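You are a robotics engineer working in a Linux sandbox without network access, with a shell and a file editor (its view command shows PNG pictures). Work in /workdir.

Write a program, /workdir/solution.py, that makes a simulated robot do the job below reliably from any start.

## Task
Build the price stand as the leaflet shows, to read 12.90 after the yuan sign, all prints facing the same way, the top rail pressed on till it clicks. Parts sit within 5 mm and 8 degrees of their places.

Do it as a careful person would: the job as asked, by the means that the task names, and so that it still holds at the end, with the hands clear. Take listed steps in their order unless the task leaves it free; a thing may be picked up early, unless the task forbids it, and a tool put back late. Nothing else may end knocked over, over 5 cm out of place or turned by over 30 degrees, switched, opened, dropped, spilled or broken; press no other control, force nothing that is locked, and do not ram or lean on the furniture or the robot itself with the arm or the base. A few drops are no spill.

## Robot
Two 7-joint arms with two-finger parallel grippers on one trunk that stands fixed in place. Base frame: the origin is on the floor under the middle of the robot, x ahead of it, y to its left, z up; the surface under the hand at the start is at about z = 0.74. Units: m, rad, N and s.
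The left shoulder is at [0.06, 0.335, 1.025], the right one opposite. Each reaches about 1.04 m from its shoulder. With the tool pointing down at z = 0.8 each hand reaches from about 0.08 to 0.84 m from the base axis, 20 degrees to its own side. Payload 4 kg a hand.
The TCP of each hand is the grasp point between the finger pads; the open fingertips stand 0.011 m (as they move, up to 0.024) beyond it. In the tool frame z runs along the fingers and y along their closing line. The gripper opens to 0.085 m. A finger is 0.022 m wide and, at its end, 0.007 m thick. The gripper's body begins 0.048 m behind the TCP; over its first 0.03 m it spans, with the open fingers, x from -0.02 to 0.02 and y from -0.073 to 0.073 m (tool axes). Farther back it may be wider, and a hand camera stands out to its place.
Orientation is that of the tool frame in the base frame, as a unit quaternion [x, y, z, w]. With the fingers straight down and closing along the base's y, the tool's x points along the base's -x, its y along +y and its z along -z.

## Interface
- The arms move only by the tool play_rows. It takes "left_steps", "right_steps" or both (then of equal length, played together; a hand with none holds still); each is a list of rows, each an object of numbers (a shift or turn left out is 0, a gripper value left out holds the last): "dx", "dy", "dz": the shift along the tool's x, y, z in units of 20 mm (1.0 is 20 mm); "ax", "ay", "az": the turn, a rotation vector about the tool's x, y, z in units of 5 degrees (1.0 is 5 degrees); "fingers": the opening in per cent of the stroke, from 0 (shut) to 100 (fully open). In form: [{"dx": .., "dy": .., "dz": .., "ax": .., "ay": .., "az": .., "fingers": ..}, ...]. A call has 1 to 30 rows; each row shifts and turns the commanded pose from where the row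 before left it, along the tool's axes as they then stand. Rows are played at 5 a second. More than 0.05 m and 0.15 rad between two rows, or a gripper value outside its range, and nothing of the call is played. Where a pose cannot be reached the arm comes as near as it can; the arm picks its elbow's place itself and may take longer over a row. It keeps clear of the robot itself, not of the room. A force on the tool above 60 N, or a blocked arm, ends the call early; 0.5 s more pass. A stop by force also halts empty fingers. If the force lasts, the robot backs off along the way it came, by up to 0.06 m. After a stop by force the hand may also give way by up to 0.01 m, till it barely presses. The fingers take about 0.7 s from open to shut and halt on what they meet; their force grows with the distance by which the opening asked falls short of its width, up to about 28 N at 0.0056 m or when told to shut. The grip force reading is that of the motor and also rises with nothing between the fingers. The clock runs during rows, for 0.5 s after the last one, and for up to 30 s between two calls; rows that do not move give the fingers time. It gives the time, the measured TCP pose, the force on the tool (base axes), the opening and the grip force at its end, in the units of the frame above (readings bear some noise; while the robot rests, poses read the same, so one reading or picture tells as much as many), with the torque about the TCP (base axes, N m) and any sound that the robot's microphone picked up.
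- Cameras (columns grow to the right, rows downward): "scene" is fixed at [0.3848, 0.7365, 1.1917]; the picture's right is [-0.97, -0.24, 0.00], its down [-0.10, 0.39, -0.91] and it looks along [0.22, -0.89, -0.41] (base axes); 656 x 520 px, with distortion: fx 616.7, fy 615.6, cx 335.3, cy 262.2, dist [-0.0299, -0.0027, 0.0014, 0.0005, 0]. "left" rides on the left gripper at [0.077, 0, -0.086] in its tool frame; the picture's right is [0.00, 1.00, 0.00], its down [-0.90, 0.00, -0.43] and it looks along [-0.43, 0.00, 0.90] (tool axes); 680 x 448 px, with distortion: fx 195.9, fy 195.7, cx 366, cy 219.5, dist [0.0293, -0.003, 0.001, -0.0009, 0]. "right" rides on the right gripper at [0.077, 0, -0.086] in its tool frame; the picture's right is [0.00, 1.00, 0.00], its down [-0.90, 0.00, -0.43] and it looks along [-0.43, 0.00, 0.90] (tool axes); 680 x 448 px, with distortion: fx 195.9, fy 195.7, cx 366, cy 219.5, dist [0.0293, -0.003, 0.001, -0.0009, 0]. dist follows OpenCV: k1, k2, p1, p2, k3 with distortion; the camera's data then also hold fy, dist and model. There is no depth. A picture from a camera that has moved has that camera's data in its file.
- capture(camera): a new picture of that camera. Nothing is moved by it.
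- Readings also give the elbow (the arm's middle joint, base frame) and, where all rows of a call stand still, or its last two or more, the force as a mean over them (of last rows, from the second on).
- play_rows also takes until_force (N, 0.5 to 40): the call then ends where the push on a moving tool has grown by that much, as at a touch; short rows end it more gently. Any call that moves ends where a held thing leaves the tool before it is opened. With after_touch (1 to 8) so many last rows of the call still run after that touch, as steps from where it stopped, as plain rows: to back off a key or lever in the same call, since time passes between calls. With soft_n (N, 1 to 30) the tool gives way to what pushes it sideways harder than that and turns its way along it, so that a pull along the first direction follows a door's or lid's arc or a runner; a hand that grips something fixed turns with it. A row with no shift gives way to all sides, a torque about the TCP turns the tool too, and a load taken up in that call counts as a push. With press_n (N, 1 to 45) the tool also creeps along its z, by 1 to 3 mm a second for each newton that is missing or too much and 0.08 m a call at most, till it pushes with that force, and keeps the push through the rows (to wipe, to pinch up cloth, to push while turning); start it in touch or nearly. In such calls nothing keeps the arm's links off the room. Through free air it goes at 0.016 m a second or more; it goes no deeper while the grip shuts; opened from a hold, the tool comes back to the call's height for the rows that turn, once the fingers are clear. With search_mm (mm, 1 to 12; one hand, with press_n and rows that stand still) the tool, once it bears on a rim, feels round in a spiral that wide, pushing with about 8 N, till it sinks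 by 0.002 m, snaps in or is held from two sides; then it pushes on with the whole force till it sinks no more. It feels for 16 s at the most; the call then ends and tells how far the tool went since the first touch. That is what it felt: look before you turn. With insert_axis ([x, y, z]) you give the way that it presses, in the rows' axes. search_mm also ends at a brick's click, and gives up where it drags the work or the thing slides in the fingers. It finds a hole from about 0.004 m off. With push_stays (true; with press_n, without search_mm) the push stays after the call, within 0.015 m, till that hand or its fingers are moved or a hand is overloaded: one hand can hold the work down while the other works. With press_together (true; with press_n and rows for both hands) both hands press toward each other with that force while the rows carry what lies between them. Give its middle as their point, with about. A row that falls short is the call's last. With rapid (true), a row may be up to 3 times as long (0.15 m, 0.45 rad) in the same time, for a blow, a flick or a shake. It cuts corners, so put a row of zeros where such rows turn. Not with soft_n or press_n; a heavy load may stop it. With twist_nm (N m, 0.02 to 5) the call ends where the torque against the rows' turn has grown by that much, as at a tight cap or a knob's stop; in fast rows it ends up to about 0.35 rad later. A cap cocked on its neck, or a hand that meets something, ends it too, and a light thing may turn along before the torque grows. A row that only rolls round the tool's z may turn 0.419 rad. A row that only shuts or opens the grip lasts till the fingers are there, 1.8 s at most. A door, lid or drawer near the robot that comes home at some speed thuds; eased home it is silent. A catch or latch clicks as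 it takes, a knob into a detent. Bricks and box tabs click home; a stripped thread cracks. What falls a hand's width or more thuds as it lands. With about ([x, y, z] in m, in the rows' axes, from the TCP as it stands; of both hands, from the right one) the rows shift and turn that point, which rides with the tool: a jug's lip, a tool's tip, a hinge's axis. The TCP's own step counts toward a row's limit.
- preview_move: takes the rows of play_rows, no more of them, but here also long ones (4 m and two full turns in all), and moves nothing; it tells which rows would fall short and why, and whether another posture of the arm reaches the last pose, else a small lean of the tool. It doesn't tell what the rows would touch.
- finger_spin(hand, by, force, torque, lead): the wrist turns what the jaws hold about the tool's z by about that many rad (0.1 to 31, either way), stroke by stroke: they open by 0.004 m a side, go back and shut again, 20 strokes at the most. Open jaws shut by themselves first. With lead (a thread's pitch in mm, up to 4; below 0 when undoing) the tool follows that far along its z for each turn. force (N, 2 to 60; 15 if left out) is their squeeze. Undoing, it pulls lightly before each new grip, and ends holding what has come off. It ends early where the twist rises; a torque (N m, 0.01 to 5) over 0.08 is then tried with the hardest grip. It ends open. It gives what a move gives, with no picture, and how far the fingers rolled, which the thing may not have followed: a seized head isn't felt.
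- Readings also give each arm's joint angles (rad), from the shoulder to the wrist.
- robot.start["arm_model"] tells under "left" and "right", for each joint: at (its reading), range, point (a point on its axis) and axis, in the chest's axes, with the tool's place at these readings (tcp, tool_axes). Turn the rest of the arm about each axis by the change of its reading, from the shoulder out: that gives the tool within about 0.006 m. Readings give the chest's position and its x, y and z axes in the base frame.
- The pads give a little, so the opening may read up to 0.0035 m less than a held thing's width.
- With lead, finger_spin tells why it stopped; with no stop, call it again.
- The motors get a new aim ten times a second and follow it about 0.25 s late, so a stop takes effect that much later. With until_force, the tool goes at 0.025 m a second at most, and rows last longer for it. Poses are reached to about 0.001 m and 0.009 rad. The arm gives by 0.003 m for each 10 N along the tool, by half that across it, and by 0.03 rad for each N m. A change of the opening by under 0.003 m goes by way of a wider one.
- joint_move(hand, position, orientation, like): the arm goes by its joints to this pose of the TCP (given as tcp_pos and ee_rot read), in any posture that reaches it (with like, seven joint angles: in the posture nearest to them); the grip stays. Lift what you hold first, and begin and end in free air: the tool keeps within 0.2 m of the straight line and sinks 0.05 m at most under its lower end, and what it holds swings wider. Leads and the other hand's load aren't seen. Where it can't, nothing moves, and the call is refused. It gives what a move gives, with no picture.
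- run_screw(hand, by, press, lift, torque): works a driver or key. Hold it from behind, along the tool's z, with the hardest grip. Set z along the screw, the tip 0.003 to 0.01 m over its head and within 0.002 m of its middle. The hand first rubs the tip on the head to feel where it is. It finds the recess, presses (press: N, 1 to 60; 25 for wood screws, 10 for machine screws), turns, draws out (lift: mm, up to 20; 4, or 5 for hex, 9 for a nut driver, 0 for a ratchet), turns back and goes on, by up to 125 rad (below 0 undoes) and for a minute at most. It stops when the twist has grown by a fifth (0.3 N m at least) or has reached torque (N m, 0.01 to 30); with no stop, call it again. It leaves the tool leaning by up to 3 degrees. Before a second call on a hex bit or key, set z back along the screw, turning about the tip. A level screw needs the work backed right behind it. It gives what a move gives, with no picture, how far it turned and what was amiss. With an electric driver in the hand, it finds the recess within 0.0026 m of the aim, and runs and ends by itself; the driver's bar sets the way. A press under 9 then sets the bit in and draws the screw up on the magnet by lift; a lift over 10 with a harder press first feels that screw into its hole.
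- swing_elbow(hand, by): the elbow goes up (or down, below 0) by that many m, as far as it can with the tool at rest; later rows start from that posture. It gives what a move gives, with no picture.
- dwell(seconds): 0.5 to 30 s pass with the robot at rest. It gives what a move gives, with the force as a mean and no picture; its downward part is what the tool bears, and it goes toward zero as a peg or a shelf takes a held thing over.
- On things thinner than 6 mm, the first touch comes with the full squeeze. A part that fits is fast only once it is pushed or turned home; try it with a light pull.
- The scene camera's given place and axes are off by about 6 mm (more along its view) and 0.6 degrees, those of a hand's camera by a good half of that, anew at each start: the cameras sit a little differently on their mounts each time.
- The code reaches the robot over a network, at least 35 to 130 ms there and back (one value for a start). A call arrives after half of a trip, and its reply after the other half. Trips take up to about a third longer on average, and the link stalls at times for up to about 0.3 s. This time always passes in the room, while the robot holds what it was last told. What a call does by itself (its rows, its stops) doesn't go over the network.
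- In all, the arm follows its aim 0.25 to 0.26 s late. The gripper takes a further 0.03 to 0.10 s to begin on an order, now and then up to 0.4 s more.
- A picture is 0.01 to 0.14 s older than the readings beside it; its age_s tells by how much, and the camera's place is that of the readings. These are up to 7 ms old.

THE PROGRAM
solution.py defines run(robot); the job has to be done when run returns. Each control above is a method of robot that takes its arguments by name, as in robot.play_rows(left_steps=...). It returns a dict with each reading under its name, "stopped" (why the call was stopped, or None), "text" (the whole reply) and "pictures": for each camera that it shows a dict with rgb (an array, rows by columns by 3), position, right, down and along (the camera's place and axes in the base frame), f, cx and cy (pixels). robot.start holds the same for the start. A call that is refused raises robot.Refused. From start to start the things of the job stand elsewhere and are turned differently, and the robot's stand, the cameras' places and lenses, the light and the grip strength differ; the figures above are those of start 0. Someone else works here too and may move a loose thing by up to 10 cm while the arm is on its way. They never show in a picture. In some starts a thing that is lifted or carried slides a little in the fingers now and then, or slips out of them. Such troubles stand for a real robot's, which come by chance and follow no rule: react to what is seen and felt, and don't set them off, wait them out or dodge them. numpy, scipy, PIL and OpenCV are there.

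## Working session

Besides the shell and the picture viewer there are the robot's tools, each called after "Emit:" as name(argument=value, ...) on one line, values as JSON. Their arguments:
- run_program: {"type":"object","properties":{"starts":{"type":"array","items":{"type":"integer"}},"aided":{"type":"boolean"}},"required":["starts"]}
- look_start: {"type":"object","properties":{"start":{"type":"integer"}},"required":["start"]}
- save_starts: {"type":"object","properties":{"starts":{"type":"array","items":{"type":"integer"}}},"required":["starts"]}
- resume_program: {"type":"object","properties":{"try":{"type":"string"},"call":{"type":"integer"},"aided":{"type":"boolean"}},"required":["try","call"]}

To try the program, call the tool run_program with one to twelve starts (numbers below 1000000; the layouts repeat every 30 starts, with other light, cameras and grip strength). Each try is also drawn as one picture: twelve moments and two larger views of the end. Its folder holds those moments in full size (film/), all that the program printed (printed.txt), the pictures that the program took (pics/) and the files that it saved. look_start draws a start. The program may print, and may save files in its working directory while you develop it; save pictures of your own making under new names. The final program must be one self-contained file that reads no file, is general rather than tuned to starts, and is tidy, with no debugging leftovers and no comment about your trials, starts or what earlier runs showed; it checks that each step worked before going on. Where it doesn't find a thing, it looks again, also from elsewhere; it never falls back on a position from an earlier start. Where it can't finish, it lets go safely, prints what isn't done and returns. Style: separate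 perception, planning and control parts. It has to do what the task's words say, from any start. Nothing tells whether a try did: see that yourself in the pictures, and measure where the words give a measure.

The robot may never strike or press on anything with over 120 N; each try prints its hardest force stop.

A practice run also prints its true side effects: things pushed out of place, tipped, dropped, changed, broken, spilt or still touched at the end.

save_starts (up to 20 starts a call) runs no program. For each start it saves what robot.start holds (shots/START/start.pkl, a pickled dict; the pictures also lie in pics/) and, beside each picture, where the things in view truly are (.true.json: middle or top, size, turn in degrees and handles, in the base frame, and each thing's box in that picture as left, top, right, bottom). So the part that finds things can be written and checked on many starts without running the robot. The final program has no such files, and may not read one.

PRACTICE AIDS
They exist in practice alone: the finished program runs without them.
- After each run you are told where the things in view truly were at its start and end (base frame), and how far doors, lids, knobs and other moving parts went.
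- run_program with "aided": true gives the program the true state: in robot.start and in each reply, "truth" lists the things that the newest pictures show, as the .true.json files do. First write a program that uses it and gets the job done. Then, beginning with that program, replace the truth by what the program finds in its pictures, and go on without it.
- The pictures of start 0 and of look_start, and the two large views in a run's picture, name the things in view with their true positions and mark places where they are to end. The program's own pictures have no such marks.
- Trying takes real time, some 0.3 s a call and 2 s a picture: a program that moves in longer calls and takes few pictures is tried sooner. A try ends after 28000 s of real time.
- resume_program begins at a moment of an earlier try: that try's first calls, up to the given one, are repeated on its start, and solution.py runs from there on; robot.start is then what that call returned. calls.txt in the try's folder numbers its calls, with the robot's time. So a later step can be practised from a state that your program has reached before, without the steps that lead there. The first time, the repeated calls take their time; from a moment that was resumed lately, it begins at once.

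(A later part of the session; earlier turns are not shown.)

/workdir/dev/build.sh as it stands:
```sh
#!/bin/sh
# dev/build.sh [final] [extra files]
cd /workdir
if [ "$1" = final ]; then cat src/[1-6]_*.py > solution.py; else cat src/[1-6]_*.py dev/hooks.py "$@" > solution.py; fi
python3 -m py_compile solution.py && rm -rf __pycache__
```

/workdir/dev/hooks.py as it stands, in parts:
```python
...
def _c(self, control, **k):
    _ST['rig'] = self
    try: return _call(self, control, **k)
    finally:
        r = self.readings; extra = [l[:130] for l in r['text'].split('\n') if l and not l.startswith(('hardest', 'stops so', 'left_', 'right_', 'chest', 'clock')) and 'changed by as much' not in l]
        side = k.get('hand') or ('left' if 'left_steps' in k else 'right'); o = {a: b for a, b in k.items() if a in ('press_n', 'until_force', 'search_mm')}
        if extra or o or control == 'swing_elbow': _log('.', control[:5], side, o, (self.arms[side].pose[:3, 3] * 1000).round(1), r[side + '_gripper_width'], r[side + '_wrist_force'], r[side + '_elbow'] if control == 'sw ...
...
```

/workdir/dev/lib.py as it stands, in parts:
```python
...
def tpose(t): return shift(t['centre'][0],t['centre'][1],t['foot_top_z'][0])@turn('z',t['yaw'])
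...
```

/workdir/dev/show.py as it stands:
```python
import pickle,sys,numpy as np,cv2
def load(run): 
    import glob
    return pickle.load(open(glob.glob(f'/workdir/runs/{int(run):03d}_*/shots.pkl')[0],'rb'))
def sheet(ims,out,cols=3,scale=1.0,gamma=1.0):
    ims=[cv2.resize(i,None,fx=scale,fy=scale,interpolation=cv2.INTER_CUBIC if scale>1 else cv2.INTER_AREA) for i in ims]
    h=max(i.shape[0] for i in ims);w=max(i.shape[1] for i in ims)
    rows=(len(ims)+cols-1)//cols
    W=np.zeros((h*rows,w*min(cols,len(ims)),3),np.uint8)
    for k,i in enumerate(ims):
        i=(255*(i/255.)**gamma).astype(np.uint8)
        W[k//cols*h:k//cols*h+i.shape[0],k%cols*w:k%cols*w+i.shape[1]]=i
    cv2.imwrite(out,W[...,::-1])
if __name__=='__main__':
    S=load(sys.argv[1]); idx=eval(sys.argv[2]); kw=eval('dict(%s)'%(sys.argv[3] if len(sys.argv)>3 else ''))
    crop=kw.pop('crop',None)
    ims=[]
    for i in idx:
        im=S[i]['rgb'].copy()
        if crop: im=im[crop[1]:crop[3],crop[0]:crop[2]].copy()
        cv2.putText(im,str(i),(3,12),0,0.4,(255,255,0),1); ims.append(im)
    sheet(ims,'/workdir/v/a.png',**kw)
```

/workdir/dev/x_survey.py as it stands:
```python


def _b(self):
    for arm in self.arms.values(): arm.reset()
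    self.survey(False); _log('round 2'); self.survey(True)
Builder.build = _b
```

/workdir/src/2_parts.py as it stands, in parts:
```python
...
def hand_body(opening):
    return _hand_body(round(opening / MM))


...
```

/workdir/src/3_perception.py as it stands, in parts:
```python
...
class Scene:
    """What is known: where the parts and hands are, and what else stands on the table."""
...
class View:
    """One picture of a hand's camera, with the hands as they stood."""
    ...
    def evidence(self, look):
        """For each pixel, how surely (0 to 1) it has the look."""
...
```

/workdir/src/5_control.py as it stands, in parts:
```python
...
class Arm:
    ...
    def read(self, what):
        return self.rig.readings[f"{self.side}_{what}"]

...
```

```bash
cd /workdir && cat runs/016_start210/log.txt runs/016_start223/log.txt; cat > /tmp/a.py <<'E'
exec(open('/workdir/dev/lib.py').read())
S=pickle.load(open(f'/workdir/runs/016_start210/shots.pkl','rb'))
print(len(S))
sheet([s['picture']['rgb'] for s in S],'/workdir/v/a.png',cols=4,scale=.7)
E
python3 /tmp/a.py
```

```text
   0.0  reset left
   3.5  reset right
   7.0  survey  False
  10.4    . play_ left {} [479.1 216.7 956.7] 0.0855 [0.8, 0.6, -0.5]  ["left joints allow a turn about the tool's z of: [1.92, -6.283]"]
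  11.4    . play_ left {} [500.  199.4 950.1] 0.0855 [0.4, 0.1, 0.7]  ["left joints allow a turn about the tool's z of: [1.571, -6.283]"]
  11.4    go left [500. 200. 950.   8. -29.  15.] j67 [40. 90.] plan [  0.39  32.55 100.84] elbow y 0.325
  12.9    . play_ left {} [628.1 168.3 949. ] 0.0855 [0.8, -0.5, 0.1]  ["left joints allow a turn about the tool's z of: [1.222, -6.283]"]
  12.9    go left [630. 170. 950.   5. -19.  15.] j67 [ 57. 116.] plan [  0.55  48.53 133.54] elbow y 0.3315
  16.1    . play_ left {} [600.7 120.7 949.8] 0.0855 [0.6, 0.5, 0.2]  ["left joints allow a turn about the tool's z of: [2.269, -4.712]"]
  16.9    . play_ left {} [599.5 118.7 950. ] 0.0855 [0.3, 0.6, 0.3]  ["left joints allow a turn about the tool's z of: [2.269, -4.538]"]
  16.9    go left [600. 120. 950.   0.  -0.  90.] j67 [76. 58.] plan [ 0.63 74.94 68.29] elbow y 0.2868
  20.1    . play_ left {} [525.7 193.3 949.5] 0.0855 [-0.6, -0.3, 0.3]  ["left joints allow a turn about the tool's z of: [4.189, -3.84]"]
  21.0    . play_ left {} [519.5 199.7 950. ] 0.0855 [0.6, 0.5, 0.1]  ["left joints allow a turn about the tool's z of: [4.363, -3.665]"]
  21.0    go left [520. 200. 950.  -0. -10. 180.] j67 [ 50. -21.] plan [  0.49  49.91 -20.77] elbow y 0.2916
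  24.2    . play_ left {} [479.  103.2 949.8] 0.0855 [0.7, -0.6, 0.5]  ["left joints allow a turn about the tool's z of: [3.142, -4.538]"]
  25.4    . play_ left {} [469.3  78.6 949.6] 0.0855 [-0.1, 0.4, -0.4]  ["left joints allow a turn about the tool's z of: [2.967, -4.887]"]
  25.4    go left [470.  80. 950. -25.   0.  90.] j67 [46. 71.] plan [ 0.48 51.85 91.84] elbow y 0.3731
  27.8    . play_ left {} [ 358.7  328.6 1000. ] 0.0855 [1.1, -0.1, -0.3]  ["left joints allow a turn about the tool's z of: [1.571, -4.538]"]
  27.8    go left [ 360.  330. 1000.    0.   -0.   90.] j67 [64. 87.] plan [ 0.41 64.37 89.05] elbow y 0.345
  31.0    . play_ right {} [ 480. -217.  957.] 0.0852 [1.2, 1.0, 0.0]  ["right joints allow a turn about the tool's z of: [6.283, -1.92]"]
  31.9    . play_ right {} [ 499.6 -198.3  950. ] 0.0852 [-0.4, -0.2, 0.2]  ["right joints allow a turn about the tool's z of: [6.283, -1.571]"]
  31.9    go right [ 500. -200.  950.   -8.  -29.  -15.] j67 [40. 90.] plan [  0.39  32.55 100.84] elbow y -0.3273
  33.5    . play_ right {} [ 628.7 -169.9  948.7] 0.0852 [0.7, -0.8, 0.1]  ["right joints allow a turn about the tool's z of: [6.283, -1.222]"]
  33.5    go right [ 630. -170.  950.   -5.  -19.  -15.] j67 [ 57. 116.] plan [  0.55  48.53 133.54] elbow y -0.3376
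  36.7    . play_ right {} [ 600.7 -121.2  949.4] 0.0852 [-0.2, 0.4, 0.4]  ["right joints allow a turn about the tool's z of: [4.712, -2.269]"]
  37.4    . play_ right {} [ 600.1 -118.8  950.4] 0.0852 [-1.3, -0.7, -0.3]  ["right joints allow a turn about the tool's z of: [4.538, -2.269]"]
  37.4    go right [ 600. -120.  950.   -0.   -0.  -90.] j67 [76. 58.] plan [ 0.63 74.94 68.29] elbow y -0.2898
  40.6    . play_ right {} [ 526.1 -192.6  951.5] 0.0852 [-0.3, 0.6, 0.4]  ["right joints allow a turn about the tool's z of: [3.84, -4.189]"]
  41.4    . play_ right {} [ 520.1 -199.7  950.9] 0.0852 [0.0, 0.3, 0.5]  ["right joints allow a turn about the tool's z of: [3.665, -4.363]"]
  41.4    go right [ 520. -200.  950.    0.  -10. -180.] j67 [ 50. -21.] plan [  0.49  49.91 -20.77] elbow y -0.294
  44.6    . play_ right {} [ 479.4 -103.4  950.4] 0.0852 [-0.2, 1.1, -0.2]  ["right joints allow a turn about the tool's z of: [4.538, -3.142]"]
  45.7    . play_ right {} [469.8 -79.5 950.3] 0.0852 [0.2, -0.3, 0.0]  ["right joints allow a turn about the tool's z of: [4.887, -2.967]"]
  45.7    go right [470. -80. 950.  25.   0. -90.] j67 [47. 71.] plan [ 0.48 51.85 91.84] elbow y -0.3745
  45.7  round 2
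  45.7  survey  True
  48.3    . play_ right {} [ 360.6 -329.2 1000. ] 0.0852 [0.1, -0.5, 0.1]  ["right joints allow a turn about the tool's z of: [4.538, -1.571]"]
  48.3    go right [ 360. -330. 1000.   -0.   -0.  -90.] j67 [64. 88.] plan [ 0.41 64.37 89.05] elbow y -0.3482
  51.5    . play_ left {} [397.  163.1 972. ] 0.0855 [-0.2, -0.6, -0.6]  ["left joints allow a turn about the tool's z of: [2.094, -4.712]"]
  52.2    . play_ left {} [400.2 149.2 970.8] 0.0855 [0.0, 0.1, 0.2]  ["left joints allow a turn about the tool's z of: [2.094, -4.712]"]
  52.2    go left [400. 150. 970.   6. -24.  15.] j67 [51. 87.] plan [ 0.38 44.26 97.77] elbow y 0.3371
  54.8    . play_ left {} [619.7 279.3 950.6] 0.0855 [0.7, -0.1, -0.3]  ["left joints allow a turn about the tool's z of: [1.745, -5.76]"]
  54.8    go left [620. 280. 950.  17. -10.  60.] j67 [70. 81.] plan [ 0.57 62.59 94.2 ] elbow y 0.3438
  57.8    . play_ left {} [399.9 298.7 969.3] 0.0855 [0.3, 0.5, -0.8]  ["left joints allow a turn about the tool's z of: [3.491, -4.014]"]
  57.8    go left [400. 300. 970.   0.   0. 120.] j67 [59. 47.] plan [ 0.43 59.36 54.12] elbow y 0.3658
  59.5    . play_ left {} [359.6 328.7 999.4] 0.0855 [-0.2, -0.4, 0.5]  ["left joints allow a turn about the tool's z of: [1.571, -4.538]"]
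  59.5    go left [ 360.  330. 1000.    0.   -0.   90.] j67 [64. 87.] plan [ 0.41 64.37 89.05] elbow y 0.3468
  63.4    . play_ right {} [ 396.9 -163.5  972.7] 0.0852 [0.2, -0.1, -0.5]  ["right joints allow a turn about the tool's z of: [4.712, -2.094]"]
  64.1    . play_ right {} [ 399.9 -148.8  969.8] 0.0852 [-0.4, -0.3, -0.4]  ["right joints allow a turn about the tool's z of: [4.712, -2.094]"]
  64.1    go right [ 400. -150.  970.   -6.  -24.  -15.] j67 [50. 87.] plan [ 0.38 44.26 97.77] elbow y -0.3356
  67.5    . play_ right {} [ 619.1 -277.9  950.3] 0.0852 [-0.4, -0.5, -0.2]  ["right joints allow a turn about the tool's z of: [5.76, -1.745]"]
  67.5    go right [ 620. -280.  950.  -17.  -10.  -60.] j67 [71. 81.] plan [ 0.57 62.59 94.2 ] elbow y -0.3447
  70.5    . play_ right {} [ 400.5 -299.5  970.4] 0.0852 [-0.7, 0.0, 0.4]  ["right joints allow a turn about the tool's z of: [4.014, -3.491]"]
  70.5    go right [ 400. -300.  970.   -0.    0. -120.] j67 [60. 47.] plan [ 0.43 59.36 54.12] elbow y -0.3651
  70.5  stand_down 
  72.0    . play_ right {} [ 359.1 -329.5 1000.4] 0.0852 [-0.3, 0.1, 0.1]  ["right joints allow a turn about the tool's z of: [4.538, -1.571]"]
  72.0    go right [ 360. -330. 1000.   -0.   -0.  -90.] j67 [64. 88.] plan [ 0.41 64.37 89.05] elbow y -0.3454
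   0.0  reset left
   3.7  reset right
   7.2  survey  False
  11.3    . play_ left {} [486.5 216.1 956.1] 0.0852 [0.5, 0.1, 0.2]  ["left joints allow a turn about the tool's z of: [1.745, -6.283]"]
  12.3    . play_ left {} [500.9 201.4 949.2] 0.0852 [0.2, 0.9, -0.1]  ["left joints allow a turn about the tool's z of: [1.571, -6.283]"]
  12.3    go left [500. 200. 950.   8. -29.  15.] j67 [40. 90.] plan [  0.39  32.55 100.84] elbow y 0.3264
  14.0    . play_ left {} [634.  170.8 948.6] 0.0852 [0.4, -0.4, 0.1]  ["left joints allow a turn about the tool's z of: [1.222, -6.283]"]
  14.0    go left [630. 170. 950.   5. -19.  15.] j67 [ 57. 116.] plan [  0.55  48.53 133.54] elbow y 0.3315
  17.2    . play_ left {} [601.3 122.6 950.1] 0.0852 [0.0, -0.4, 0.2]  ["left joints allow a turn about the tool's z of: [2.269, -4.712]"]
  18.9    . play_ left {} [600.  121.2 950.1] 0.0852 [-0.8, 0.4, -0.1]  ["left joints allow a turn about the tool's z of: [2.269, -4.538]"]
  18.9    go left [600. 120. 950.   0.  -0.  90.] j67 [76. 58.] plan [ 0.63 74.94 68.29] elbow y 0.2835
  22.1    . play_ left {} [526.  194.2 950.8] 0.0852 [0.8, -0.5, 0.4]  ["left joints allow a turn about the tool's z of: [4.189, -3.84]"]
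  23.1    . play_ left {} [519.9 201.5 950.2] 0.0852 [0.0, 0.3, -0.3]  ["left joints allow a turn about the tool's z of: [4.363, -3.665]"]
  23.1    go left [520. 200. 950.  -0. -10. 180.] j67 [ 50. -21.] plan [  0.49  49.91 -20.77] elbow y 0.2938
  26.3    . play_ left {} [481.3 105.3 948.2] 0.0852 [0.2, -0.7, 0.0]  ["left joints allow a turn about the tool's z of: [3.142, -4.538]"]
  27.5    . play_ left {} [471.7  79.6 949.4] 0.0852 [-0.1, 0.3, -0.3]  ["left joints allow a turn about the tool's z of: [2.967, -4.887]"]
  27.5    go left [470.  80. 950. -25.   0.  90.] j67 [47. 70.] plan [ 0.48 51.85 91.84] elbow y 0.3713
  30.1    . play_ left {} [ 362.5  327.5 1001.7] 0.0852 [-0.2, -0.7, -0.2]  ["left joints allow a turn about the tool's z of: [1.571, -4.538]"]
  30.1    go left [ 360.  330. 1000.    0.   -0.   90.] j67 [65. 87.] plan [ 0.41 64.37 89.05] elbow y 0.3486
  33.3    . play_ right {} [ 485.  -214.6  955.9] 0.0855 [-0.3, 0.6, -0.7]  ["right joints allow a turn about the tool's z of: [6.283, -1.745]"]
  34.2    . play_ right {} [ 501.4 -199.4  949.8] 0.0855 [0.3, -0.7, 0.2]  ["right joints allow a turn about the tool's z of: [6.283, -1.571]"]
  34.2    go right [ 500. -200.  950.   -8.  -29.  -15.] j67 [40. 90.] plan [  0.39  32.55 100.84] elbow y -0.3308
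  35.9    . play_ right {} [ 631.4 -167.8  953.1] 0.0855 [0.3, 0.6, 0.9]  ["right joints allow a turn about the tool's z of: [6.283, -1.222]"]
  35.9    go right [ 630. -170.  950.   -5.  -19.  -15.] j67 [ 58. 116.] plan [  0.55  48.53 133.54] elbow y -0.3365
  39.2    . play_ right {} [ 602.8 -121.4  950.9] 0.0855 [0.2, 0.5, 0.4]  ["right joints allow a turn about the tool's z of: [4.712, -2.269]"]
  40.0    . play_ right {} [ 601.1 -119.4  950.6] 0.0855 [0.4, 0.2, -0.2]  ["right joints allow a turn about the tool's z of: [4.538, -2.269]"]
  40.0    go right [ 600. -120.  950.   -0.   -0.  -90.] j67 [77. 58.] plan [ 0.63 74.94 68.29] elbow y -0.2843
  43.2    . play_ right {} [ 526.  -194.6  949.3] 0.0855 [0.2, -0.2, 0.4]  ["right joints allow a turn about the tool's z of: [3.84, -4.189]"]
  44.0    . play_ right {} [ 519.9 -200.9  950.5] 0.0855 [-0.1, 0.0, 0.0]  ["right joints allow a turn about the tool's z of: [3.665, -4.363]"]
  44.0    go right [ 520. -200.  950.    0.  -10. -180.] j67 [ 50. -22.] plan [  0.49  49.91 -20.77] elbow y -0.2939
  47.3    . play_ right {} [ 482.4 -106.   949.3] 0.0855 [1.7, -0.5, 0.5]  ["right joints allow a turn about the tool's z of: [4.538, -3.316]"]
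  48.7    . play_ right {} [471.7 -78.9 950. ] 0.0855 [0.1, -0.2, 0.3]  ["right joints allow a turn about the tool's z of: [4.887, -2.967]"]
  48.7    go right [470. -80. 950.  25.   0. -90.] j67 [47. 70.] plan [ 0.48 51.85 91.84] elbow y -0.3735
  48.7  round 2
  48.7  survey  True
  51.2    . play_ right {} [ 359.9 -331.8  998.5] 0.0855 [-1.3, -0.4, -0.2]  ["right joints allow a turn about the tool's z of: [4.538, -1.571]"]
  51.2    go right [ 360. -330. 1000.   -0.   -0.  -90.] j67 [64. 88.] plan [ 0.41 64.37 89.05] elbow y -0.3487
  54.4    . play_ left {} [398.7 164.1 971.4] 0.0852 [-0.3, -0.7, -0.1]  ["left joints allow a turn about the tool's z of: [2.094, -4.712]"]
  55.2    . play_ left {} [400.3 151.7 969. ] 0.0852 [0.7, -0.4, 0.4]  ["left joints allow a turn about the tool's z of: [2.094, -4.712]"]
  55.2    go left [400. 150. 970.   6. -24.  15.] j67 [51. 86.] plan [ 0.38 44.26 97.77] elbow y 0.3328
  57.8    . play_ left {} [621.1 281.  949.4] 0.0852 [0.1, -0.4, 0.1]  ["left joints allow a turn about the tool's z of: [1.745, -5.76]"]
  57.8    go left [620. 280. 950.  17. -10.  60.] j67 [70. 81.] plan [ 0.57 62.59 94.2 ] elbow y 0.3479
  60.8    . play_ left {} [399.9 300.  969.7] 0.0852 [0.6, 0.2, -0.1]  ["left joints allow a turn about the tool's z of: [3.491, -4.014]"]
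  60.8    go left [400. 300. 970.   0.   0. 120.] j67 [59. 46.] plan [ 0.43 59.36 54.12] elbow y 0.3653
  62.5    . play_ left {} [ 362.3  331.7 1000.2] 0.0852 [0.1, 1.4, -0.7]  ["left joints allow a turn about the tool's z of: [1.571, -4.538]"]
  62.5    go left [ 360.  330. 1000.    0.   -0.   90.] j67 [64. 87.] plan [ 0.41 64.37 89.05] elbow y 0.351
  65.8    . play_ right {} [ 397.7 -165.1  971.8] 0.0855 [0.4, -0.1, 0.4]  ["right joints allow a turn about the tool's z of: [4.712, -2.094]"]
  66.6    . play_ right {} [ 401.3 -150.8  969.1] 0.0855 [0.1, 0.0, -0.1]  ["right joints allow a turn about the tool's z of: [4.712, -2.094]"]
  66.6    go right [ 400. -150.  970.   -6.  -24.  -15.] j67 [50. 87.] plan [ 0.38 44.26 97.77] elbow y -0.3324
  69.2    . play_ right {} [ 619.3 -280.   950.4] 0.0855 [-0.8, -0.1, -0.7]  ["right joints allow a turn about the tool's z of: [5.76, -1.745]"]
  69.2    go right [ 620. -280.  950.  -17.  -10.  -60.] j67 [71. 81.] plan [ 0.57 62.59 94.2 ] elbow y -0.3479
  72.3    . play_ right {} [ 401.1 -300.9  972. ] 0.0855 [0.4, -0.6, 0.1]  ["right joints allow a turn about the tool's z of: [4.014, -3.491]"]
  72.3    go right [ 400. -300.  970.   -0.    0. -120.] j67 [60. 48.] plan [ 0.43 59.36 54.12] elbow y -0.3665
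  72.3  stand_down 
  74.0    . play_ right {} [ 361.6 -329.3 1000.2] 0.0855 [-0.8, -0.2, -0.5]  ["right joints allow a turn about the tool's z of: [4.538, -1.571]"]
  74.0    go right [ 360. -330. 1000.   -0.   -0.  -90.] j67 [64. 88.] plan [ 0.41 64.37 89.05] elbow y -0.3479
16
```

View /workdir/v/a.png

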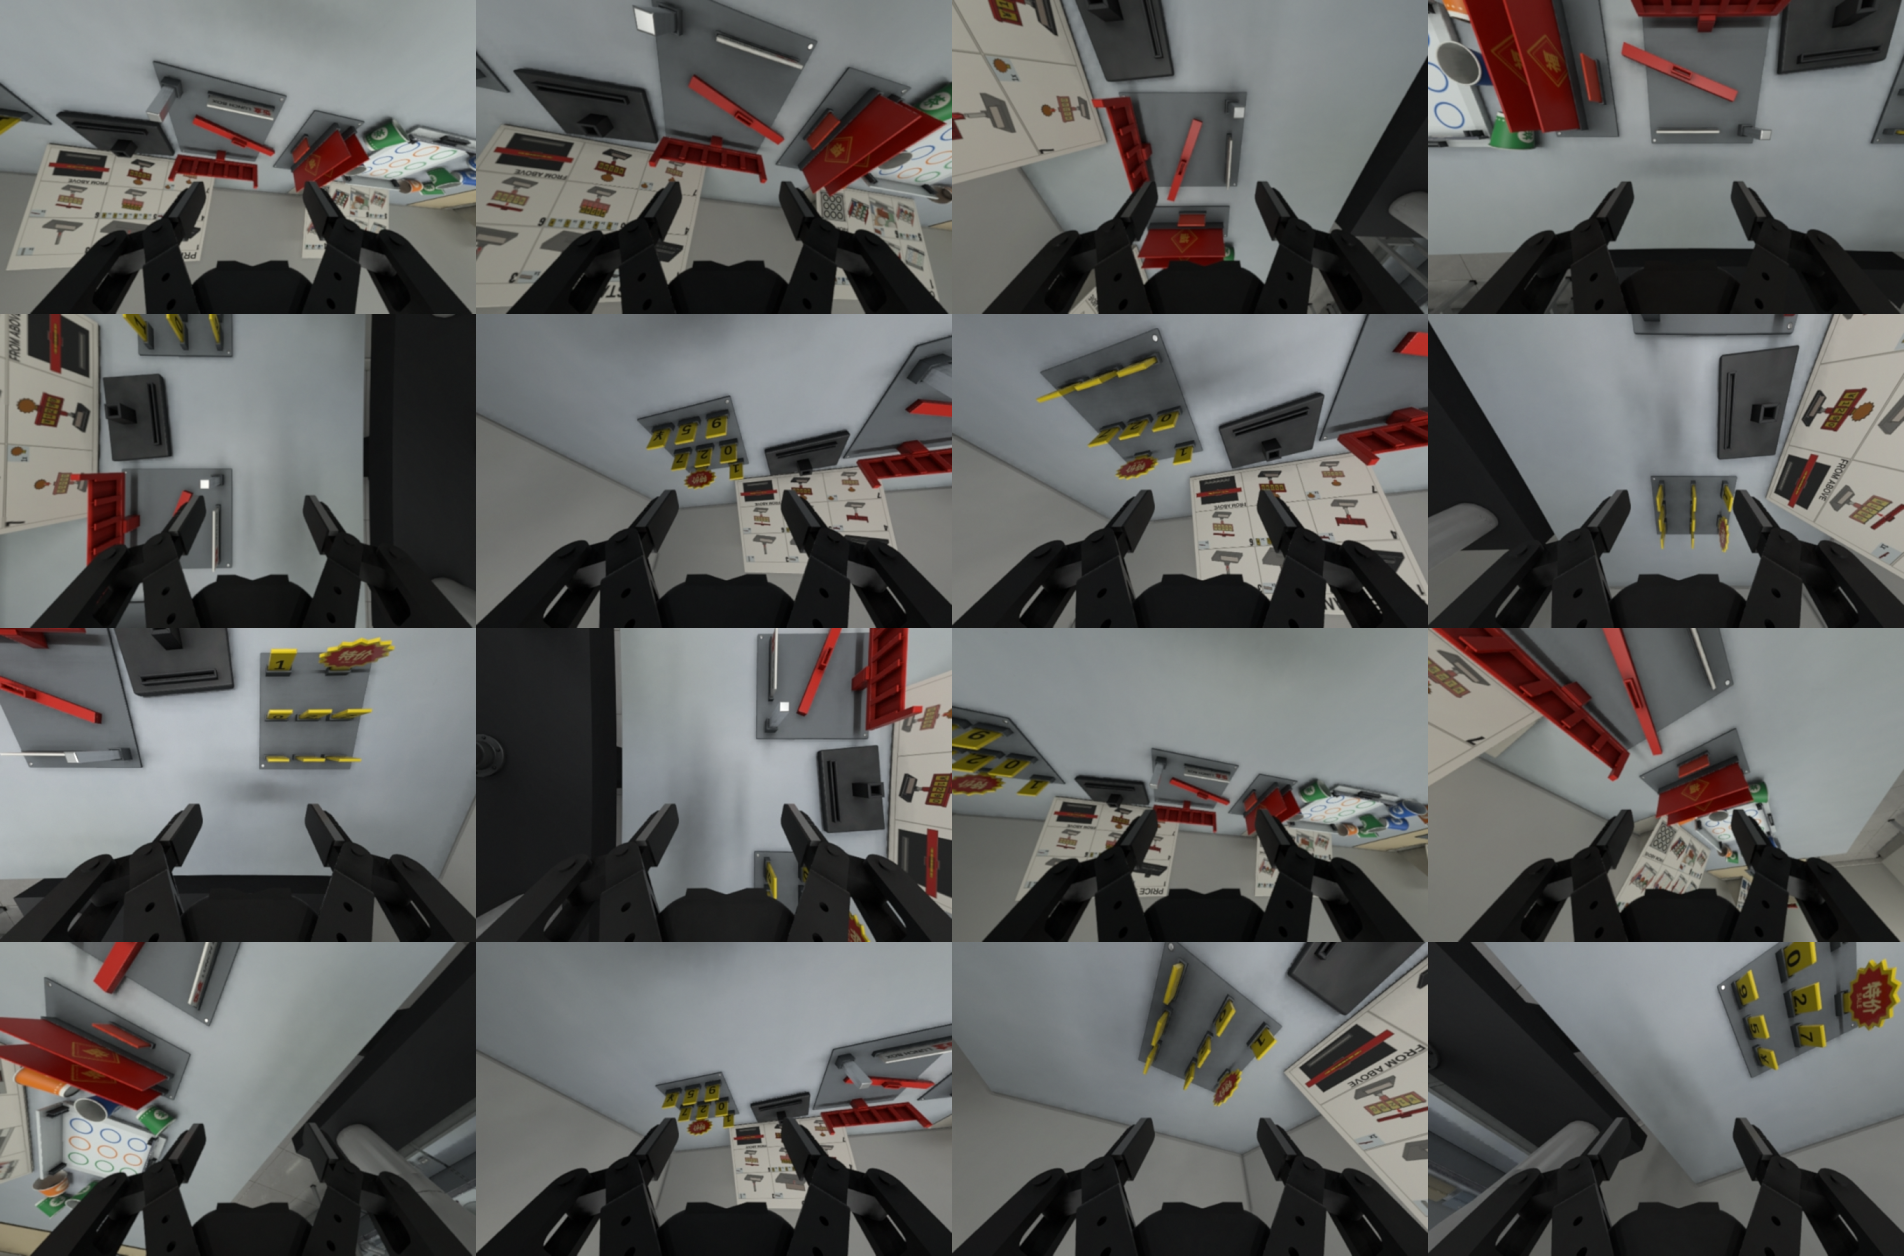

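```bash
cd /workdir && sed -i "s/and 'changed by as much' not in l\]/and 'changed by as much' not in l and 'joints allow' not in l]/" dev/hooks.py && dev/build.sh dev/x_survey.py
```

```text
(no output)
```

Emit:
run_program(starts=[222,219,220,224,212,232,213,217,237,239], aided=true)

```text
start 222: the program ran to its end; ended at 74 s after 48 calls; force stops 0; side effects: none; picture: runs/017_start222/film.png
truly, at the start (base frame, m): price stand foot middle [0.43, -0.141, 0.766], turned 123.0 degrees; square pole middle [0.555, 0.07, 0.788], turned -90.0 degrees; figure cassette middle [0.74, 0.16, 0.796], turned -90.0 degrees; yuan sign tile middle [0.55, -0.36, 0.777], turned -90.0 degrees; figure one tile middle [0.7, -0.24, 0.777], turned -90.0 degrees; figure two tile middle [0.625, -0.3, 0.777], turned -90.0 degrees; figure nine tile middle [0.55, -0.24, 0.777], turned -90.0 degrees; figure nought tile middle [0.625, -0.24, 0.777], turned -90.0 degrees; sale star middle [0.701, -0.345, 0.784], turned -90.0 degrees; name plate middle [0.555, 0.19, 0.764], turned -90.0 degrees; top rail middle [0.868, 0.252, 0.752], turned -79.0 degrees; figure five tile middle [0.55, -0.3, 0.777], turned -90.0 degrees; figure seven tile middle [0.625, -0.36, 0.777], turned -90.0 degrees; cup price ticket middle [0.645, 0.36, 0.767], turned -180.0 degrees
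truly, at the end (base frame, m): price stand foot middle [0.43, -0.141, 0.766], turned 123.0 degrees; square pole middle [0.555, 0.07, 0.788], turned -90.0 degrees; figure cassette middle [0.74, 0.16, 0.796], turned -90.0 degrees; yuan sign tile middle [0.55, -0.36, 0.777], turned -90.0 degrees; figure one tile middle [0.7, -0.24, 0.777], turned -90.0 degrees; figure two tile middle [0.625, -0.3, 0.777], turned -90.0 degrees; figure nine tile middle [0.55, -0.24, 0.777], turned -90.0 degrees; figure nought tile middle [0.625, -0.24, 0.777], turned -90.0 degrees; sale star middle [0.701, -0.345, 0.784], turned -90.0 degrees; name plate middle [0.555, 0.19, 0.764], turned -90.0 degrees; top rail middle [0.868, 0.252, 0.752], turned -79.0 degrees; figure five tile middle [0.55, -0.3, 0.777], turned -90.0 degrees; figure seven tile middle [0.625, -0.36, 0.777], turned -90.0 degrees; green paper cup middle [0.555, 0.527, 0.765], turned -105.0 degrees; cup price ticket middle [0.645, 0.36, 0.767], turned -180.0 degrees; shelf divider middle [0.665, 0.405, 0.791], turned 0.0 degrees
The price stand is built.

start 219: the program ran to its end; ended at 77 s after 48 calls; force stops 0; side effects: none; picture: runs/017_start219/film.png
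truly, at the start (base frame, m): price stand foot middle [0.421, 0.019, 0.766], turned 144.0 degrees; square pole middle [0.555, 0.17, 0.788], turned -90.0 degrees; figure cassette middle [0.74, 0.26, 0.796], turned -90.0 degrees; yuan sign tile middle [0.55, -0.26, 0.777], turned -90.0 degrees; figure one tile middle [0.7, -0.14, 0.777], turned -90.0 degrees; figure two tile middle [0.625, -0.2, 0.777], turned -90.0 degrees; figure nine tile middle [0.55, -0.14, 0.777], turned -90.0 degrees; figure nought tile middle [0.625, -0.14, 0.777], turned -90.0 degrees; sale star middle [0.701, -0.245, 0.784], turned -90.0 degrees; name plate middle [0.555, 0.29, 0.764], turned -90.0 degrees; top rail middle [0.649, 0.084, 0.756], turned 91.0 degrees; figure five tile middle [0.55, -0.2, 0.777], turned -90.0 degrees; figure seven tile middle [0.625, -0.26, 0.777], turned -90.0 degrees; cup price ticket middle [0.645, 0.46, 0.767], turned -180.0 degrees; shelf divider middle [0.665, 0.505, 0.791], turned 0.0 degrees
truly, at the end (base frame, m): price stand foot middle [0.421, 0.019, 0.766], turned 144.0 degrees; square pole middle [0.555, 0.17, 0.788], turned -90.0 degrees; figure cassette middle [0.74, 0.26, 0.796], turned -90.0 degrees; yuan sign tile middle [0.55, -0.26, 0.777], turned -90.0 degrees; figure one tile middle [0.7, -0.14, 0.777], turned -90.0 degrees; figure two tile middle [0.625, -0.2, 0.777], turned -90.0 degrees; figure nine tile middle [0.55, -0.14, 0.777], turned -90.0 degrees; figure nought tile middle [0.625, -0.14, 0.777], turned -90.0 degrees; sale star middle [0.701, -0.245, 0.784], turned -90.0 degrees; name plate middle [0.555, 0.29, 0.764], turned -90.0 degrees; top rail middle [0.649, 0.084, 0.756], turned 91.0 degrees; figure five tile middle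 [0.55, -0.2, 0.777], turned -90.0 degrees; figure seven tile middle [0.625, -0.26, 0.777], turned -90.0 degrees; cup price ticket middle [0.645, 0.46, 0.767], turned -180.0 degrees; shelf divider middle [0.665, 0.505, 0.791], turned 0.0 degrees; green paper cup middle [0.555, 0.627, 0.765], turned -105.0 degrees
The price stand is built.

start 220: the program ran to its end; ended at 76 s after 48 calls; force stops 0; side effects: none; picture: runs/017_start220/film.png
truly, at the start (base frame, m): price stand foot middle [0.543, -0.027, 0.766], turned -176.0 degrees; square pole middle [0.555, 0.17, 0.788], turned -90.0 degrees; figure cassette middle [0.74, 0.26, 0.796], turned -90.0 degrees; yuan sign tile middle [0.55, -0.26, 0.777], turned -90.0 degrees; figure one tile middle [0.7, -0.14, 0.777], turned -90.0 degrees; figure two tile middle [0.625, -0.2, 0.777], turned -90.0 degrees; figure nine tile middle [0.55, -0.14, 0.777], turned -90.0 degrees; figure nought tile middle [0.625, -0.14, 0.777], turned -90.0 degrees; sale star middle [0.701, -0.245, 0.784], turned -90.0 degrees; name plate middle [0.555, 0.29, 0.764], turned -90.0 degrees; top rail middle [0.729, 0.038, 0.752], turned -54.0 degrees; figure seven tile middle [0.625, -0.26, 0.777], turned -90.0 degrees; figure five tile middle [0.55, -0.2, 0.777], turned -90.0 degrees
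truly, at the end (base frame, m): price stand foot middle [0.543, -0.027, 0.766], turned -176.0 degrees; square pole middle [0.555, 0.17, 0.788], turned -90.0 degrees; figure cassette middle [0.74, 0.26, 0.796], turned -90.0 degrees; yuan sign tile middle [0.55, -0.26, 0.777], turned -90.0 degrees; figure one tile middle [0.7, -0.14, 0.777], turned -90.0 degrees; figure two tile middle [0.625, -0.2, 0.777], turned -90.0 degrees; figure nine tile middle [0.55, -0.14, 0.777], turned -90.0 degrees; figure nought tile middle [0.625, -0.14, 0.777], turned -90.0 degrees; sale star middle [0.701, -0.245, 0.784], turned -90.0 degrees; name plate middle [0.555, 0.29, 0.764], turned -90.0 degrees; top rail middle [0.729, 0.038, 0.752], turned -54.0 degrees; figure five tile middle [0.55, -0.2, 0.777], turned -90.0 degrees; figure seven tile middle [0.625, -0.26, 0.777], turned -90.0 degrees; cup price ticket middle [0.645, 0.46, 0.767], turned -180.0 degrees; shelf divider middle [0.665, 0.505, 0.791], turned 0.0 degrees; green paper cup middle [0.555, 0.627, 0.765], turned -105.0 degrees
The price stand is built.

start 224: the program ran to its end; ended at 77 s after 48 calls; force stops 0; side effects: none; picture: runs/017_start224/film.png
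truly, at the start (base frame, m): price stand foot middle [0.549, -0.03, 0.766], turned -138.0 degrees; square pole middle [0.605, 0.12, 0.788], turned -90.0 degrees; figure cassette middle [0.79, 0.21, 0.796], turned -90.0 degrees; yuan sign tile middle [0.6, -0.31, 0.777], turned -90.0 degrees; figure one tile middle [0.75, -0.19, 0.777], turned -90.0 degrees; figure two tile middle [0.675, -0.25, 0.777], turned -90.0 degrees; figure nine tile middle [0.6, -0.19, 0.777], turned -90.0 degrees; figure nought tile middle [0.675, -0.19, 0.777], turned -90.0 degrees; sale star middle [0.751, -0.295, 0.784], turned -90.0 degrees; name plate middle [0.605, 0.24, 0.764], turned -90.0 degrees; top rail middle [0.717, -0.032, 0.752], turned -71.0 degrees; figure five tile middle [0.6, -0.25, 0.777], turned -90.0 degrees; figure seven tile middle [0.675, -0.31, 0.777], turned -90.0 degrees
truly, at the end (base frame, m): price stand foot middle [0.549, -0.03, 0.766], turned -138.0 degrees; square pole middle [0.605, 0.12, 0.788], turned -90.0 degrees; figure cassette middle [0.79, 0.21, 0.796], turned -90.0 degrees; yuan sign tile middle [0.6, -0.31, 0.777], turned -90.0 degrees; figure one tile middle [0.75, -0.19, 0.777], turned -90.0 degrees; figure two tile middle [0.675, -0.25, 0.777], turned -90.0 degrees; figure nine tile middle [0.6, -0.19, 0.777], turned -90.0 degrees; figure nought tile middle [0.675, -0.19, 0.777], turned -90.0 degrees; sale star middle [0.751, -0.295, 0.784], turned -90.0 degrees; name plate middle [0.605, 0.24, 0.764], turned -90.0 degrees; top rail middle [0.717, -0.032, 0.752], turned -71.0 degrees; figure five tile middle [0.6, -0.25, 0.777], turned -90.0 degrees; figure seven tile middle [0.675, -0.31, 0.777], turned -90.0 degrees; cup price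 ticket middle [0.695, 0.41, 0.767], turned -180.0 degrees; green paper cup middle [0.605, 0.577, 0.765], turned -105.0 degrees; shelf divider middle [0.715, 0.455, 0.791], turned 0.0 degrees
The price stand is built.

start 212: the program ran to its end; ended at 74 s after 48 calls; force stops 0; side effects: none; picture: runs/017_start212/film.png
truly, at the start (base frame, m): price stand foot middle [0.494, -0.031, 0.766], turned 86.0 degrees; square pole middle [0.605, 0.17, 0.788], turned -90.0 degrees; figure cassette middle [0.79, 0.26, 0.796], turned -90.0 degrees; yuan sign tile middle [0.6, -0.26, 0.777], turned -90.0 degrees; figure one tile middle [0.75, -0.14, 0.777], turned -90.0 degrees; figure two tile middle [0.675, -0.2, 0.777], turned -90.0 degrees; figure nine tile middle [0.6, -0.14, 0.777], turned -90.0 degrees; figure nought tile middle [0.675, -0.14, 0.777], turned -90.0 degrees; sale star middle [0.751, -0.245, 0.784], turned -90.0 degrees; name plate middle [0.605, 0.29, 0.764], turned -90.0 degrees; top rail middle [0.581, 0.099, 0.752], turned -175.0 degrees; figure five tile middle [0.6, -0.2, 0.777], turned -90.0 degrees; figure seven tile middle [0.675, -0.26, 0.777], turned -90.0 degrees; cup price ticket middle [0.695, 0.46, 0.767], turned -180.0 degrees; shelf divider middle [0.715, 0.505, 0.791], turned 0.0 degrees; shelf divider middle [0.715, 0.55, 0.791], turned 0.0 degrees
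truly, at the end (base frame, m): price stand foot middle [0.494, -0.031, 0.766], turned 86.0 degrees; square pole middle [0.605, 0.17, 0.788], turned -90.0 degrees; figure cassette middle [0.79, 0.26, 0.796], turned -90.0 degrees; yuan sign tile middle [0.6, -0.26, 0.777], turned -90.0 degrees; figure one tile middle [0.75, -0.14, 0.777], turned -90.0 degrees; figure two tile middle [0.675, -0.2, 0.777], turned -90.0 degrees; figure nine tile middle [0.6, -0.14, 0.777], turned -90.0 degrees; figure nought tile middle [0.675, -0.14, 0.777], turned -90.0 degrees; sale star middle [0.751, -0.245, 0.784], turned -90.0 degrees; name plate middle [0.605, 0.29, 0.764], turned -90.0 degrees; top rail middle [0.581, 0.099, 0.752], turned -175.0 degrees; figure five tile middle [0.6, -0.2, 0.777], turned -90.0 degrees; figure seven tile middle [0.675, -0.26, 0.777], turned -90.0 degrees; cup price ticket middle [0.695, 0.46, 0.767], turned -180.0 degrees; shelf divider middle [0.715, 0.505, 0.791], turned 0.0 degrees
The price stand is built.

start 232: the program ran to its end; ended at 73 s after 48 calls; force stops 0; side effects: none; picture: runs/017_start232/film.png
truly, at the start (base frame, m): price stand foot middle [0.467, 0.006, 0.766], turned -18.0 degrees; square pole middle [0.555, 0.17, 0.788], turned -90.0 degrees; figure cassette middle [0.74, 0.26, 0.796], turned -90.0 degrees; yuan sign tile middle [0.55, -0.26, 0.777], turned -90.0 degrees; figure one tile middle [0.7, -0.14, 0.777], turned -90.0 degrees; figure two tile middle [0.625, -0.2, 0.777], turned -90.0 degrees; figure nine tile middle [0.55, -0.14, 0.777], turned -90.0 degrees; figure nought tile middle [0.625, -0.14, 0.777], turned -90.0 degrees; sale star middle [0.701, -0.245, 0.784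], turned -90.0 degrees; name plate middle [0.555, 0.29, 0.764], turned -90.0 degrees; top rail middle [0.627, 0.118, 0.757], turned 96.0 degrees; figure five tile middle [0.55, -0.2, 0.777], turned -90.0 degrees; figure seven tile middle [0.625, -0.26, 0.777], turned -90.0 degrees; cup price ticket middle [0.645, 0.46, 0.767], turned -180.0 degrees; shelf divider middle [0.665, 0.505, 0.791], turned 0.0 degrees
truly, at the end (base frame, m): price stand foot middle [0.467, 0.006, 0.766], turned -18.0 degrees; square pole middle [0.555, 0.17, 0.788], turned -90.0 degrees; figure cassette middle [0.74, 0.26, 0.796], turned -90.0 degrees; yuan sign tile middle [0.55, -0.26, 0.777], turned -90.0 degrees; figure one tile middle [0.7, -0.14, 0.777], turned -90.0 degrees; figure two tile middle [0.625, -0.2, 0.777], turned -90.0 degrees; figure nine tile middle [0.55, -0.14, 0.777], turned -90.0 degrees; figure nought tile middle [0.625, -0.14, 0.777], turned -90.0 degrees; sale star middle [0.701, -0.245, 0.784], turned -90.0 degrees; name plate middle [0.555, 0.29, 0.764], turned -90.0 degrees; top rail middle [0.627, 0.118, 0.757], turned 96.0 degrees; figure five tile middle [0.55, -0.2, 0.777], turned -90.0 degrees; figure seven tile middle [0.625, -0.26, 0.777], turned -90.0 degrees; cup price ticket middle [0.645, 0.46, 0.767], turned -180.0 degrees; shelf divider middle [0.665, 0.505, 0.791], turned 0.0 degrees; green paper cup middle [0.555, 0.627, 0.765], turned -105.0 degrees
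The price stand is built.

start 213: the program ran to its end; ended at 73 s after 48 calls; force stops 0; side effects: none; picture: runs/017_start213/film.png
truly, at the start (base frame, m): price stand foot middle [0.68, -0.032, 0.766], turned -108.0 degrees; square pole middle [0.555, 0.12, 0.788], turned -90.0 degrees; figure cassette middle [0.74, 0.21, 0.796], turned -90.0 degrees; yuan sign tile middle [0.55, -0.31, 0.777], turned -90.0 degrees; figure one tile middle [0.7, -0.19, 0.777], turned -90.0 degrees; figure two tile middle [0.625, -0.25, 0.777], turned -90.0 degrees; figure nine tile middle [0.55, -0.19, 0.777], turned -90.0 degrees; figure nought tile middle [0.625, -0.19, 0.777], turned -90.0 degrees; sale star middle [0.701, -0.295, 0.784], turned -90.0 degrees; name plate middle [0.555, 0.24, 0.764], turned -90.0 degrees; top rail middle [0.443, -0.05, 0.752], turned 90.0 degrees; figure five tile middle [0.55, -0.25, 0.777], turned -90.0 degrees; figure seven tile middle [0.625, -0.31, 0.777], turned -90.0 degrees; cup price ticket middle [0.645, 0.41, 0.767], turned -180.0 degrees; shelf divider middle [0.665, 0.455, 0.791], turned 0.0 degrees; shelf divider middle [0.665, 0.5, 0.791], turned 0.0 degrees
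truly, at the end (base frame, m): price stand foot middle [0.68, -0.032, 0.766], turned -108.0 degrees; figure cassette middle [0.74, 0.21, 0.796], turned -90.0 degrees; yuan sign tile middle [0.55, -0.31, 0.777], turned -90.0 degrees; figure one tile middle [0.7, -0.19, 0.777], turned -90.0 degrees; figure two tile middle [0.625, -0.25, 0.777], turned -90.0 degrees; figure nine tile middle [0.55, -0.19, 0.777], turned -90.0 degrees; figure nought tile middle [0.625, -0.19, 0.777], turned -90.0 degrees; sale star middle [0.701, -0.295, 0.784], turned -90.0 degrees; name plate middle [0.555, 0.24, 0.764], turned -90.0 degrees; top rail middle [0.443, -0.05, 0.752], turned 90.0 degrees; figure five tile middle [0.55, -0.25, 0.777], turned -90.0 degrees; figure seven tile middle [0.625, -0.31, 0.777], turned -90.0 degrees; cup price ticket middle [0.645, 0.41, 0.767], turned -180.0 degrees; shelf divider middle [0.665, 0.455, 0.791], turned 0.0 degrees; green paper cup middle [0.555, 0.577, 0.765], turned -105.0 degrees; shelf divider middle [0.665, 0.5, 0.791], turned 0.0 degrees
The price stand is built.

start 217: the program ran to its end; ended at 79 s after 48 calls; force stops 0; side effects: none; picture: runs/017_start217/film.png
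truly, at the start (base frame, m): price stand foot middle [0.621, -0.014, 0.766], turned 155.0 degrees; square pole middle [0.605, 0.17, 0.788], turned -90.0 degrees; figure cassette middle [0.79, 0.26, 0.796], turned -90.0 degrees; yuan sign tile middle [0.6, -0.26, 0.777], turned -90.0 degrees; figure one tile middle [0.75, -0.14, 0.777], turned -90.0 degrees; figure two tile middle [0.675, -0.2, 0.777], turned -90.0 degrees; figure nine tile middle [0.6, -0.14, 0.777], turned -90.0 degrees; figure nought tile middle [0.675, -0.14, 0.777], turned -90.0 degrees; sale star middle [0.751, -0.245, 0.784], turned -90.0 degrees; name plate middle [0.605, 0.29, 0.764], turned -90.0 degrees; top rail middle [0.664, 0.29, 0.758], turned -86.0 degrees; figure five tile middle [0.6, -0.2, 0.777], turned -90.0 degrees; figure seven tile middle [0.675, -0.26, 0.777], turned -90.0 degrees; cup price ticket middle [0.695, 0.46, 0.767], turned -180.0 degrees
truly, at the end (base frame, m): price stand foot middle [0.621, -0.014, 0.766], turned 155.0 degrees; square pole middle [0.605, 0.17, 0.788], turned -90.0 degrees; figure cassette middle [0.79, 0.26, 0.796], turned -90.0 degrees; yuan sign tile middle [0.6, -0.26, 0.777], turned -90.0 degrees; figure one tile middle [0.75, -0.14, 0.777], turned -90.0 degrees; figure two tile middle [0.675, -0.2, 0.777], turned -90.0 degrees; figure nine tile middle [0.6, -0.14, 0.777], turned -90.0 degrees; figure nought tile middle [0.675, -0.14, 0.777], turned -90.0 degrees; sale star middle [0.751, -0.245, 0.784], turned -90.0 degrees; name plate middle [0.605, 0.29, 0.764], turned -90.0 degrees; top rail middle [0.664, 0.29, 0.758], turned -86.0 degrees; figure five tile middle [0.6, -0.2, 0.777], turned -90.0 degrees; figure seven tile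 middle [0.675, -0.26, 0.777], turned -90.0 degrees; cup price ticket middle [0.695, 0.46, 0.767], turned -180.0 degrees; shelf divider middle [0.715, 0.505, 0.791], turned 0.0 degrees
The price stand is built.

start 237: the program ran to its end; ended at 78 s after 48 calls; force stops 0; side effects: none; picture: runs/017_start237/film.png
truly, at the start (base frame, m): price stand foot middle [0.669, -0.012, 0.766], turned 0.0 degrees; square pole middle [0.605, 0.12, 0.788], turned -90.0 degrees; figure cassette middle [0.79, 0.21, 0.796], turned -90.0 degrees; yuan sign tile middle [0.6, -0.31, 0.777], turned -90.0 degrees; figure one tile middle [0.75, -0.19, 0.777], turned -90.0 degrees; figure two tile middle [0.675, -0.25, 0.777], turned -90.0 degrees; figure nine tile middle [0.6, -0.19, 0.777], turned -90.0 degrees; figure nought tile middle [0.675, -0.19, 0.777], turned -90.0 degrees; sale star middle [0.751, -0.295, 0.784], turned -90.0 degrees; name plate middle [0.605, 0.24, 0.764], turned -90.0 degrees; top rail middle [0.735, 0.243, 0.758], turned 95.0 degrees; figure five tile middle [0.6, -0.25, 0.777], turned -90.0 degrees; figure seven tile middle [0.675, -0.31, 0.777], turned -90.0 degrees; cup price ticket middle [0.695, 0.41, 0.767], turned -180.0 degrees; shelf divider middle [0.715, 0.455, 0.791], turned 0.0 degrees; shelf divider middle [0.715, 0.5, 0.791], turned 0.0 degrees
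truly, at the end (base frame, m): price stand foot middle [0.669, -0.012, 0.766], turned 0.0 degrees; square pole middle [0.605, 0.12, 0.788], turned -90.0 degrees; figure cassette middle [0.79, 0.21, 0.796], turned -90.0 degrees; yuan sign tile middle [0.6, -0.31, 0.777], turned -90.0 degrees; figure one tile middle [0.75, -0.19, 0.777], turned -90.0 degrees; figure two tile middle [0.675, -0.25, 0.777], turned -90.0 degrees; figure nine tile middle [0.6, -0.19, 0.777], turned -90.0 degrees; figure nought tile middle [0.675, -0.19, 0.777], turned -90.0 degrees; sale star middle [0.751, -0.295, 0.784], turned -90.0 degrees; name plate middle [0.605, 0.24, 0.764], turned -90.0 degrees; top rail middle [0.735, 0.243, 0.758], turned 95.0 degrees; figure five tile middle [0.6, -0.25, 0.777], turned -90.0 degrees; figure seven tile middle [0.675, -0.31, 0.777], turned -90.0 degrees; cup price ticket middle [0.695, 0.41, 0.767], turned -180.0 degrees; green paper cup middle [0.605, 0.577, 0.765], turned -105.0 degrees; shelf divider middle [0.715, 0.455, 0.791], turned 0.0 degrees
The price stand is built.

start 239: the program ran to its end; ended at 70 s after 48 calls; force stops 0; side effects: none; picture: runs/017_start239/film.png
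truly, at the start (base frame, m): price stand foot middle [0.692, 0.011, 0.766], turned -33.0 degrees; square pole middle [0.555, 0.17, 0.788], turned -90.0 degrees; figure cassette middle [0.74, 0.26, 0.796], turned -90.0 degrees; yuan sign tile middle [0.55, -0.26, 0.777], turned -90.0 degrees; figure one tile middle [0.7, -0.14, 0.777], turned -90.0 degrees; figure two tile middle [0.625, -0.2, 0.777], turned -90.0 degrees; figure nine tile middle [0.55, -0.14, 0.777], turned -90.0 degrees; figure nought tile middle [0.625, -0.14, 0.777], turned -90.0 degrees; sale star middle [0.701, -0.245, 0.784], turned -90.0 degrees; name plate middle [0.555, 0.29, 0.764], turned -90.0 degrees; top rail middle [0.397, 0.108, 0.752], turned -120.0 degrees; figure five tile middle [0.55, -0.2, 0.777], turned -90.0 degrees; figure seven tile middle [0.625, -0.26, 0.777], turned -90.0 degrees
truly, at the end (base frame, m): price stand foot middle [0.692, 0.011, 0.766], turned -33.0 degrees; square pole middle [0.555, 0.17, 0.788], turned -90.0 degrees; figure cassette middle [0.74, 0.26, 0.796], turned -90.0 degrees; yuan sign tile middle [0.55, -0.26, 0.777], turned -90.0 degrees; figure one tile middle [0.7, -0.14, 0.777], turned -90.0 degrees; figure two tile middle [0.625, -0.2, 0.777], turned -90.0 degrees; figure nine tile middle [0.55, -0.14, 0.777], turned -90.0 degrees; figure nought tile middle [0.625, -0.14, 0.777], turned -90.0 degrees; sale star middle [0.701, -0.245, 0.784], turned -90.0 degrees; name plate middle [0.555, 0.29, 0.764], turned -90.0 degrees; top rail middle [0.397, 0.108, 0.752], turned -120.0 degrees; figure five tile middle [0.55, -0.2, 0.777], turned -90.0 degrees; figure seven tile middle [0.625, -0.26, 0.777], turned -90.0 degrees; cup price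 ticket middle [0.645, 0.46, 0.767], turned -180.0 degrees; shelf divider middle [0.665, 0.505, 0.791], turned 0.0 degrees; green paper cup middle [0.555, 0.627, 0.765], turned -105.0 degrees
The price stand is built.
```

```bash
cd /workdir && cat >> dev/lib.py <<'E'
def shots(run):
    return pickle.load(open(sorted(glob.glob(f'/workdir/runs/*_start{run}/shots.pkl'))[-1],'rb'))
def hview(s,scene):
    v=View(s['side'],s['picture'],{h:(hand_body(o),p) for h,(o,p) in s['hands'].items()},scene); v.raw=s['picture']['rgb']; return v
def truths(S): return {n:tpose(t) for s in S for n,t in s['truth'].items() if n}
SURVEYS=[210,223,222,219,220,224,212,232,213,217,237,239]
E
cat > /tmp/a.py <<'E'
exec(open('/workdir/dev/lib.py').read())
ims=[]
for run,i in ((210,0),(212,2),(222,1),(237,3),(220,4)):
    S=shots(run); sc=Scene(); v=hview(S[i],sc)
    ims+=[v.raw]+[np.dstack([v.evidence(l)*255]*3).astype(np.uint8) for l in ('light','dark','red')]
sheet(ims,'/workdir/v/a.png',cols=4,scale=.7)
E
python3 /tmp/a.py
```

```text
(no output)
```

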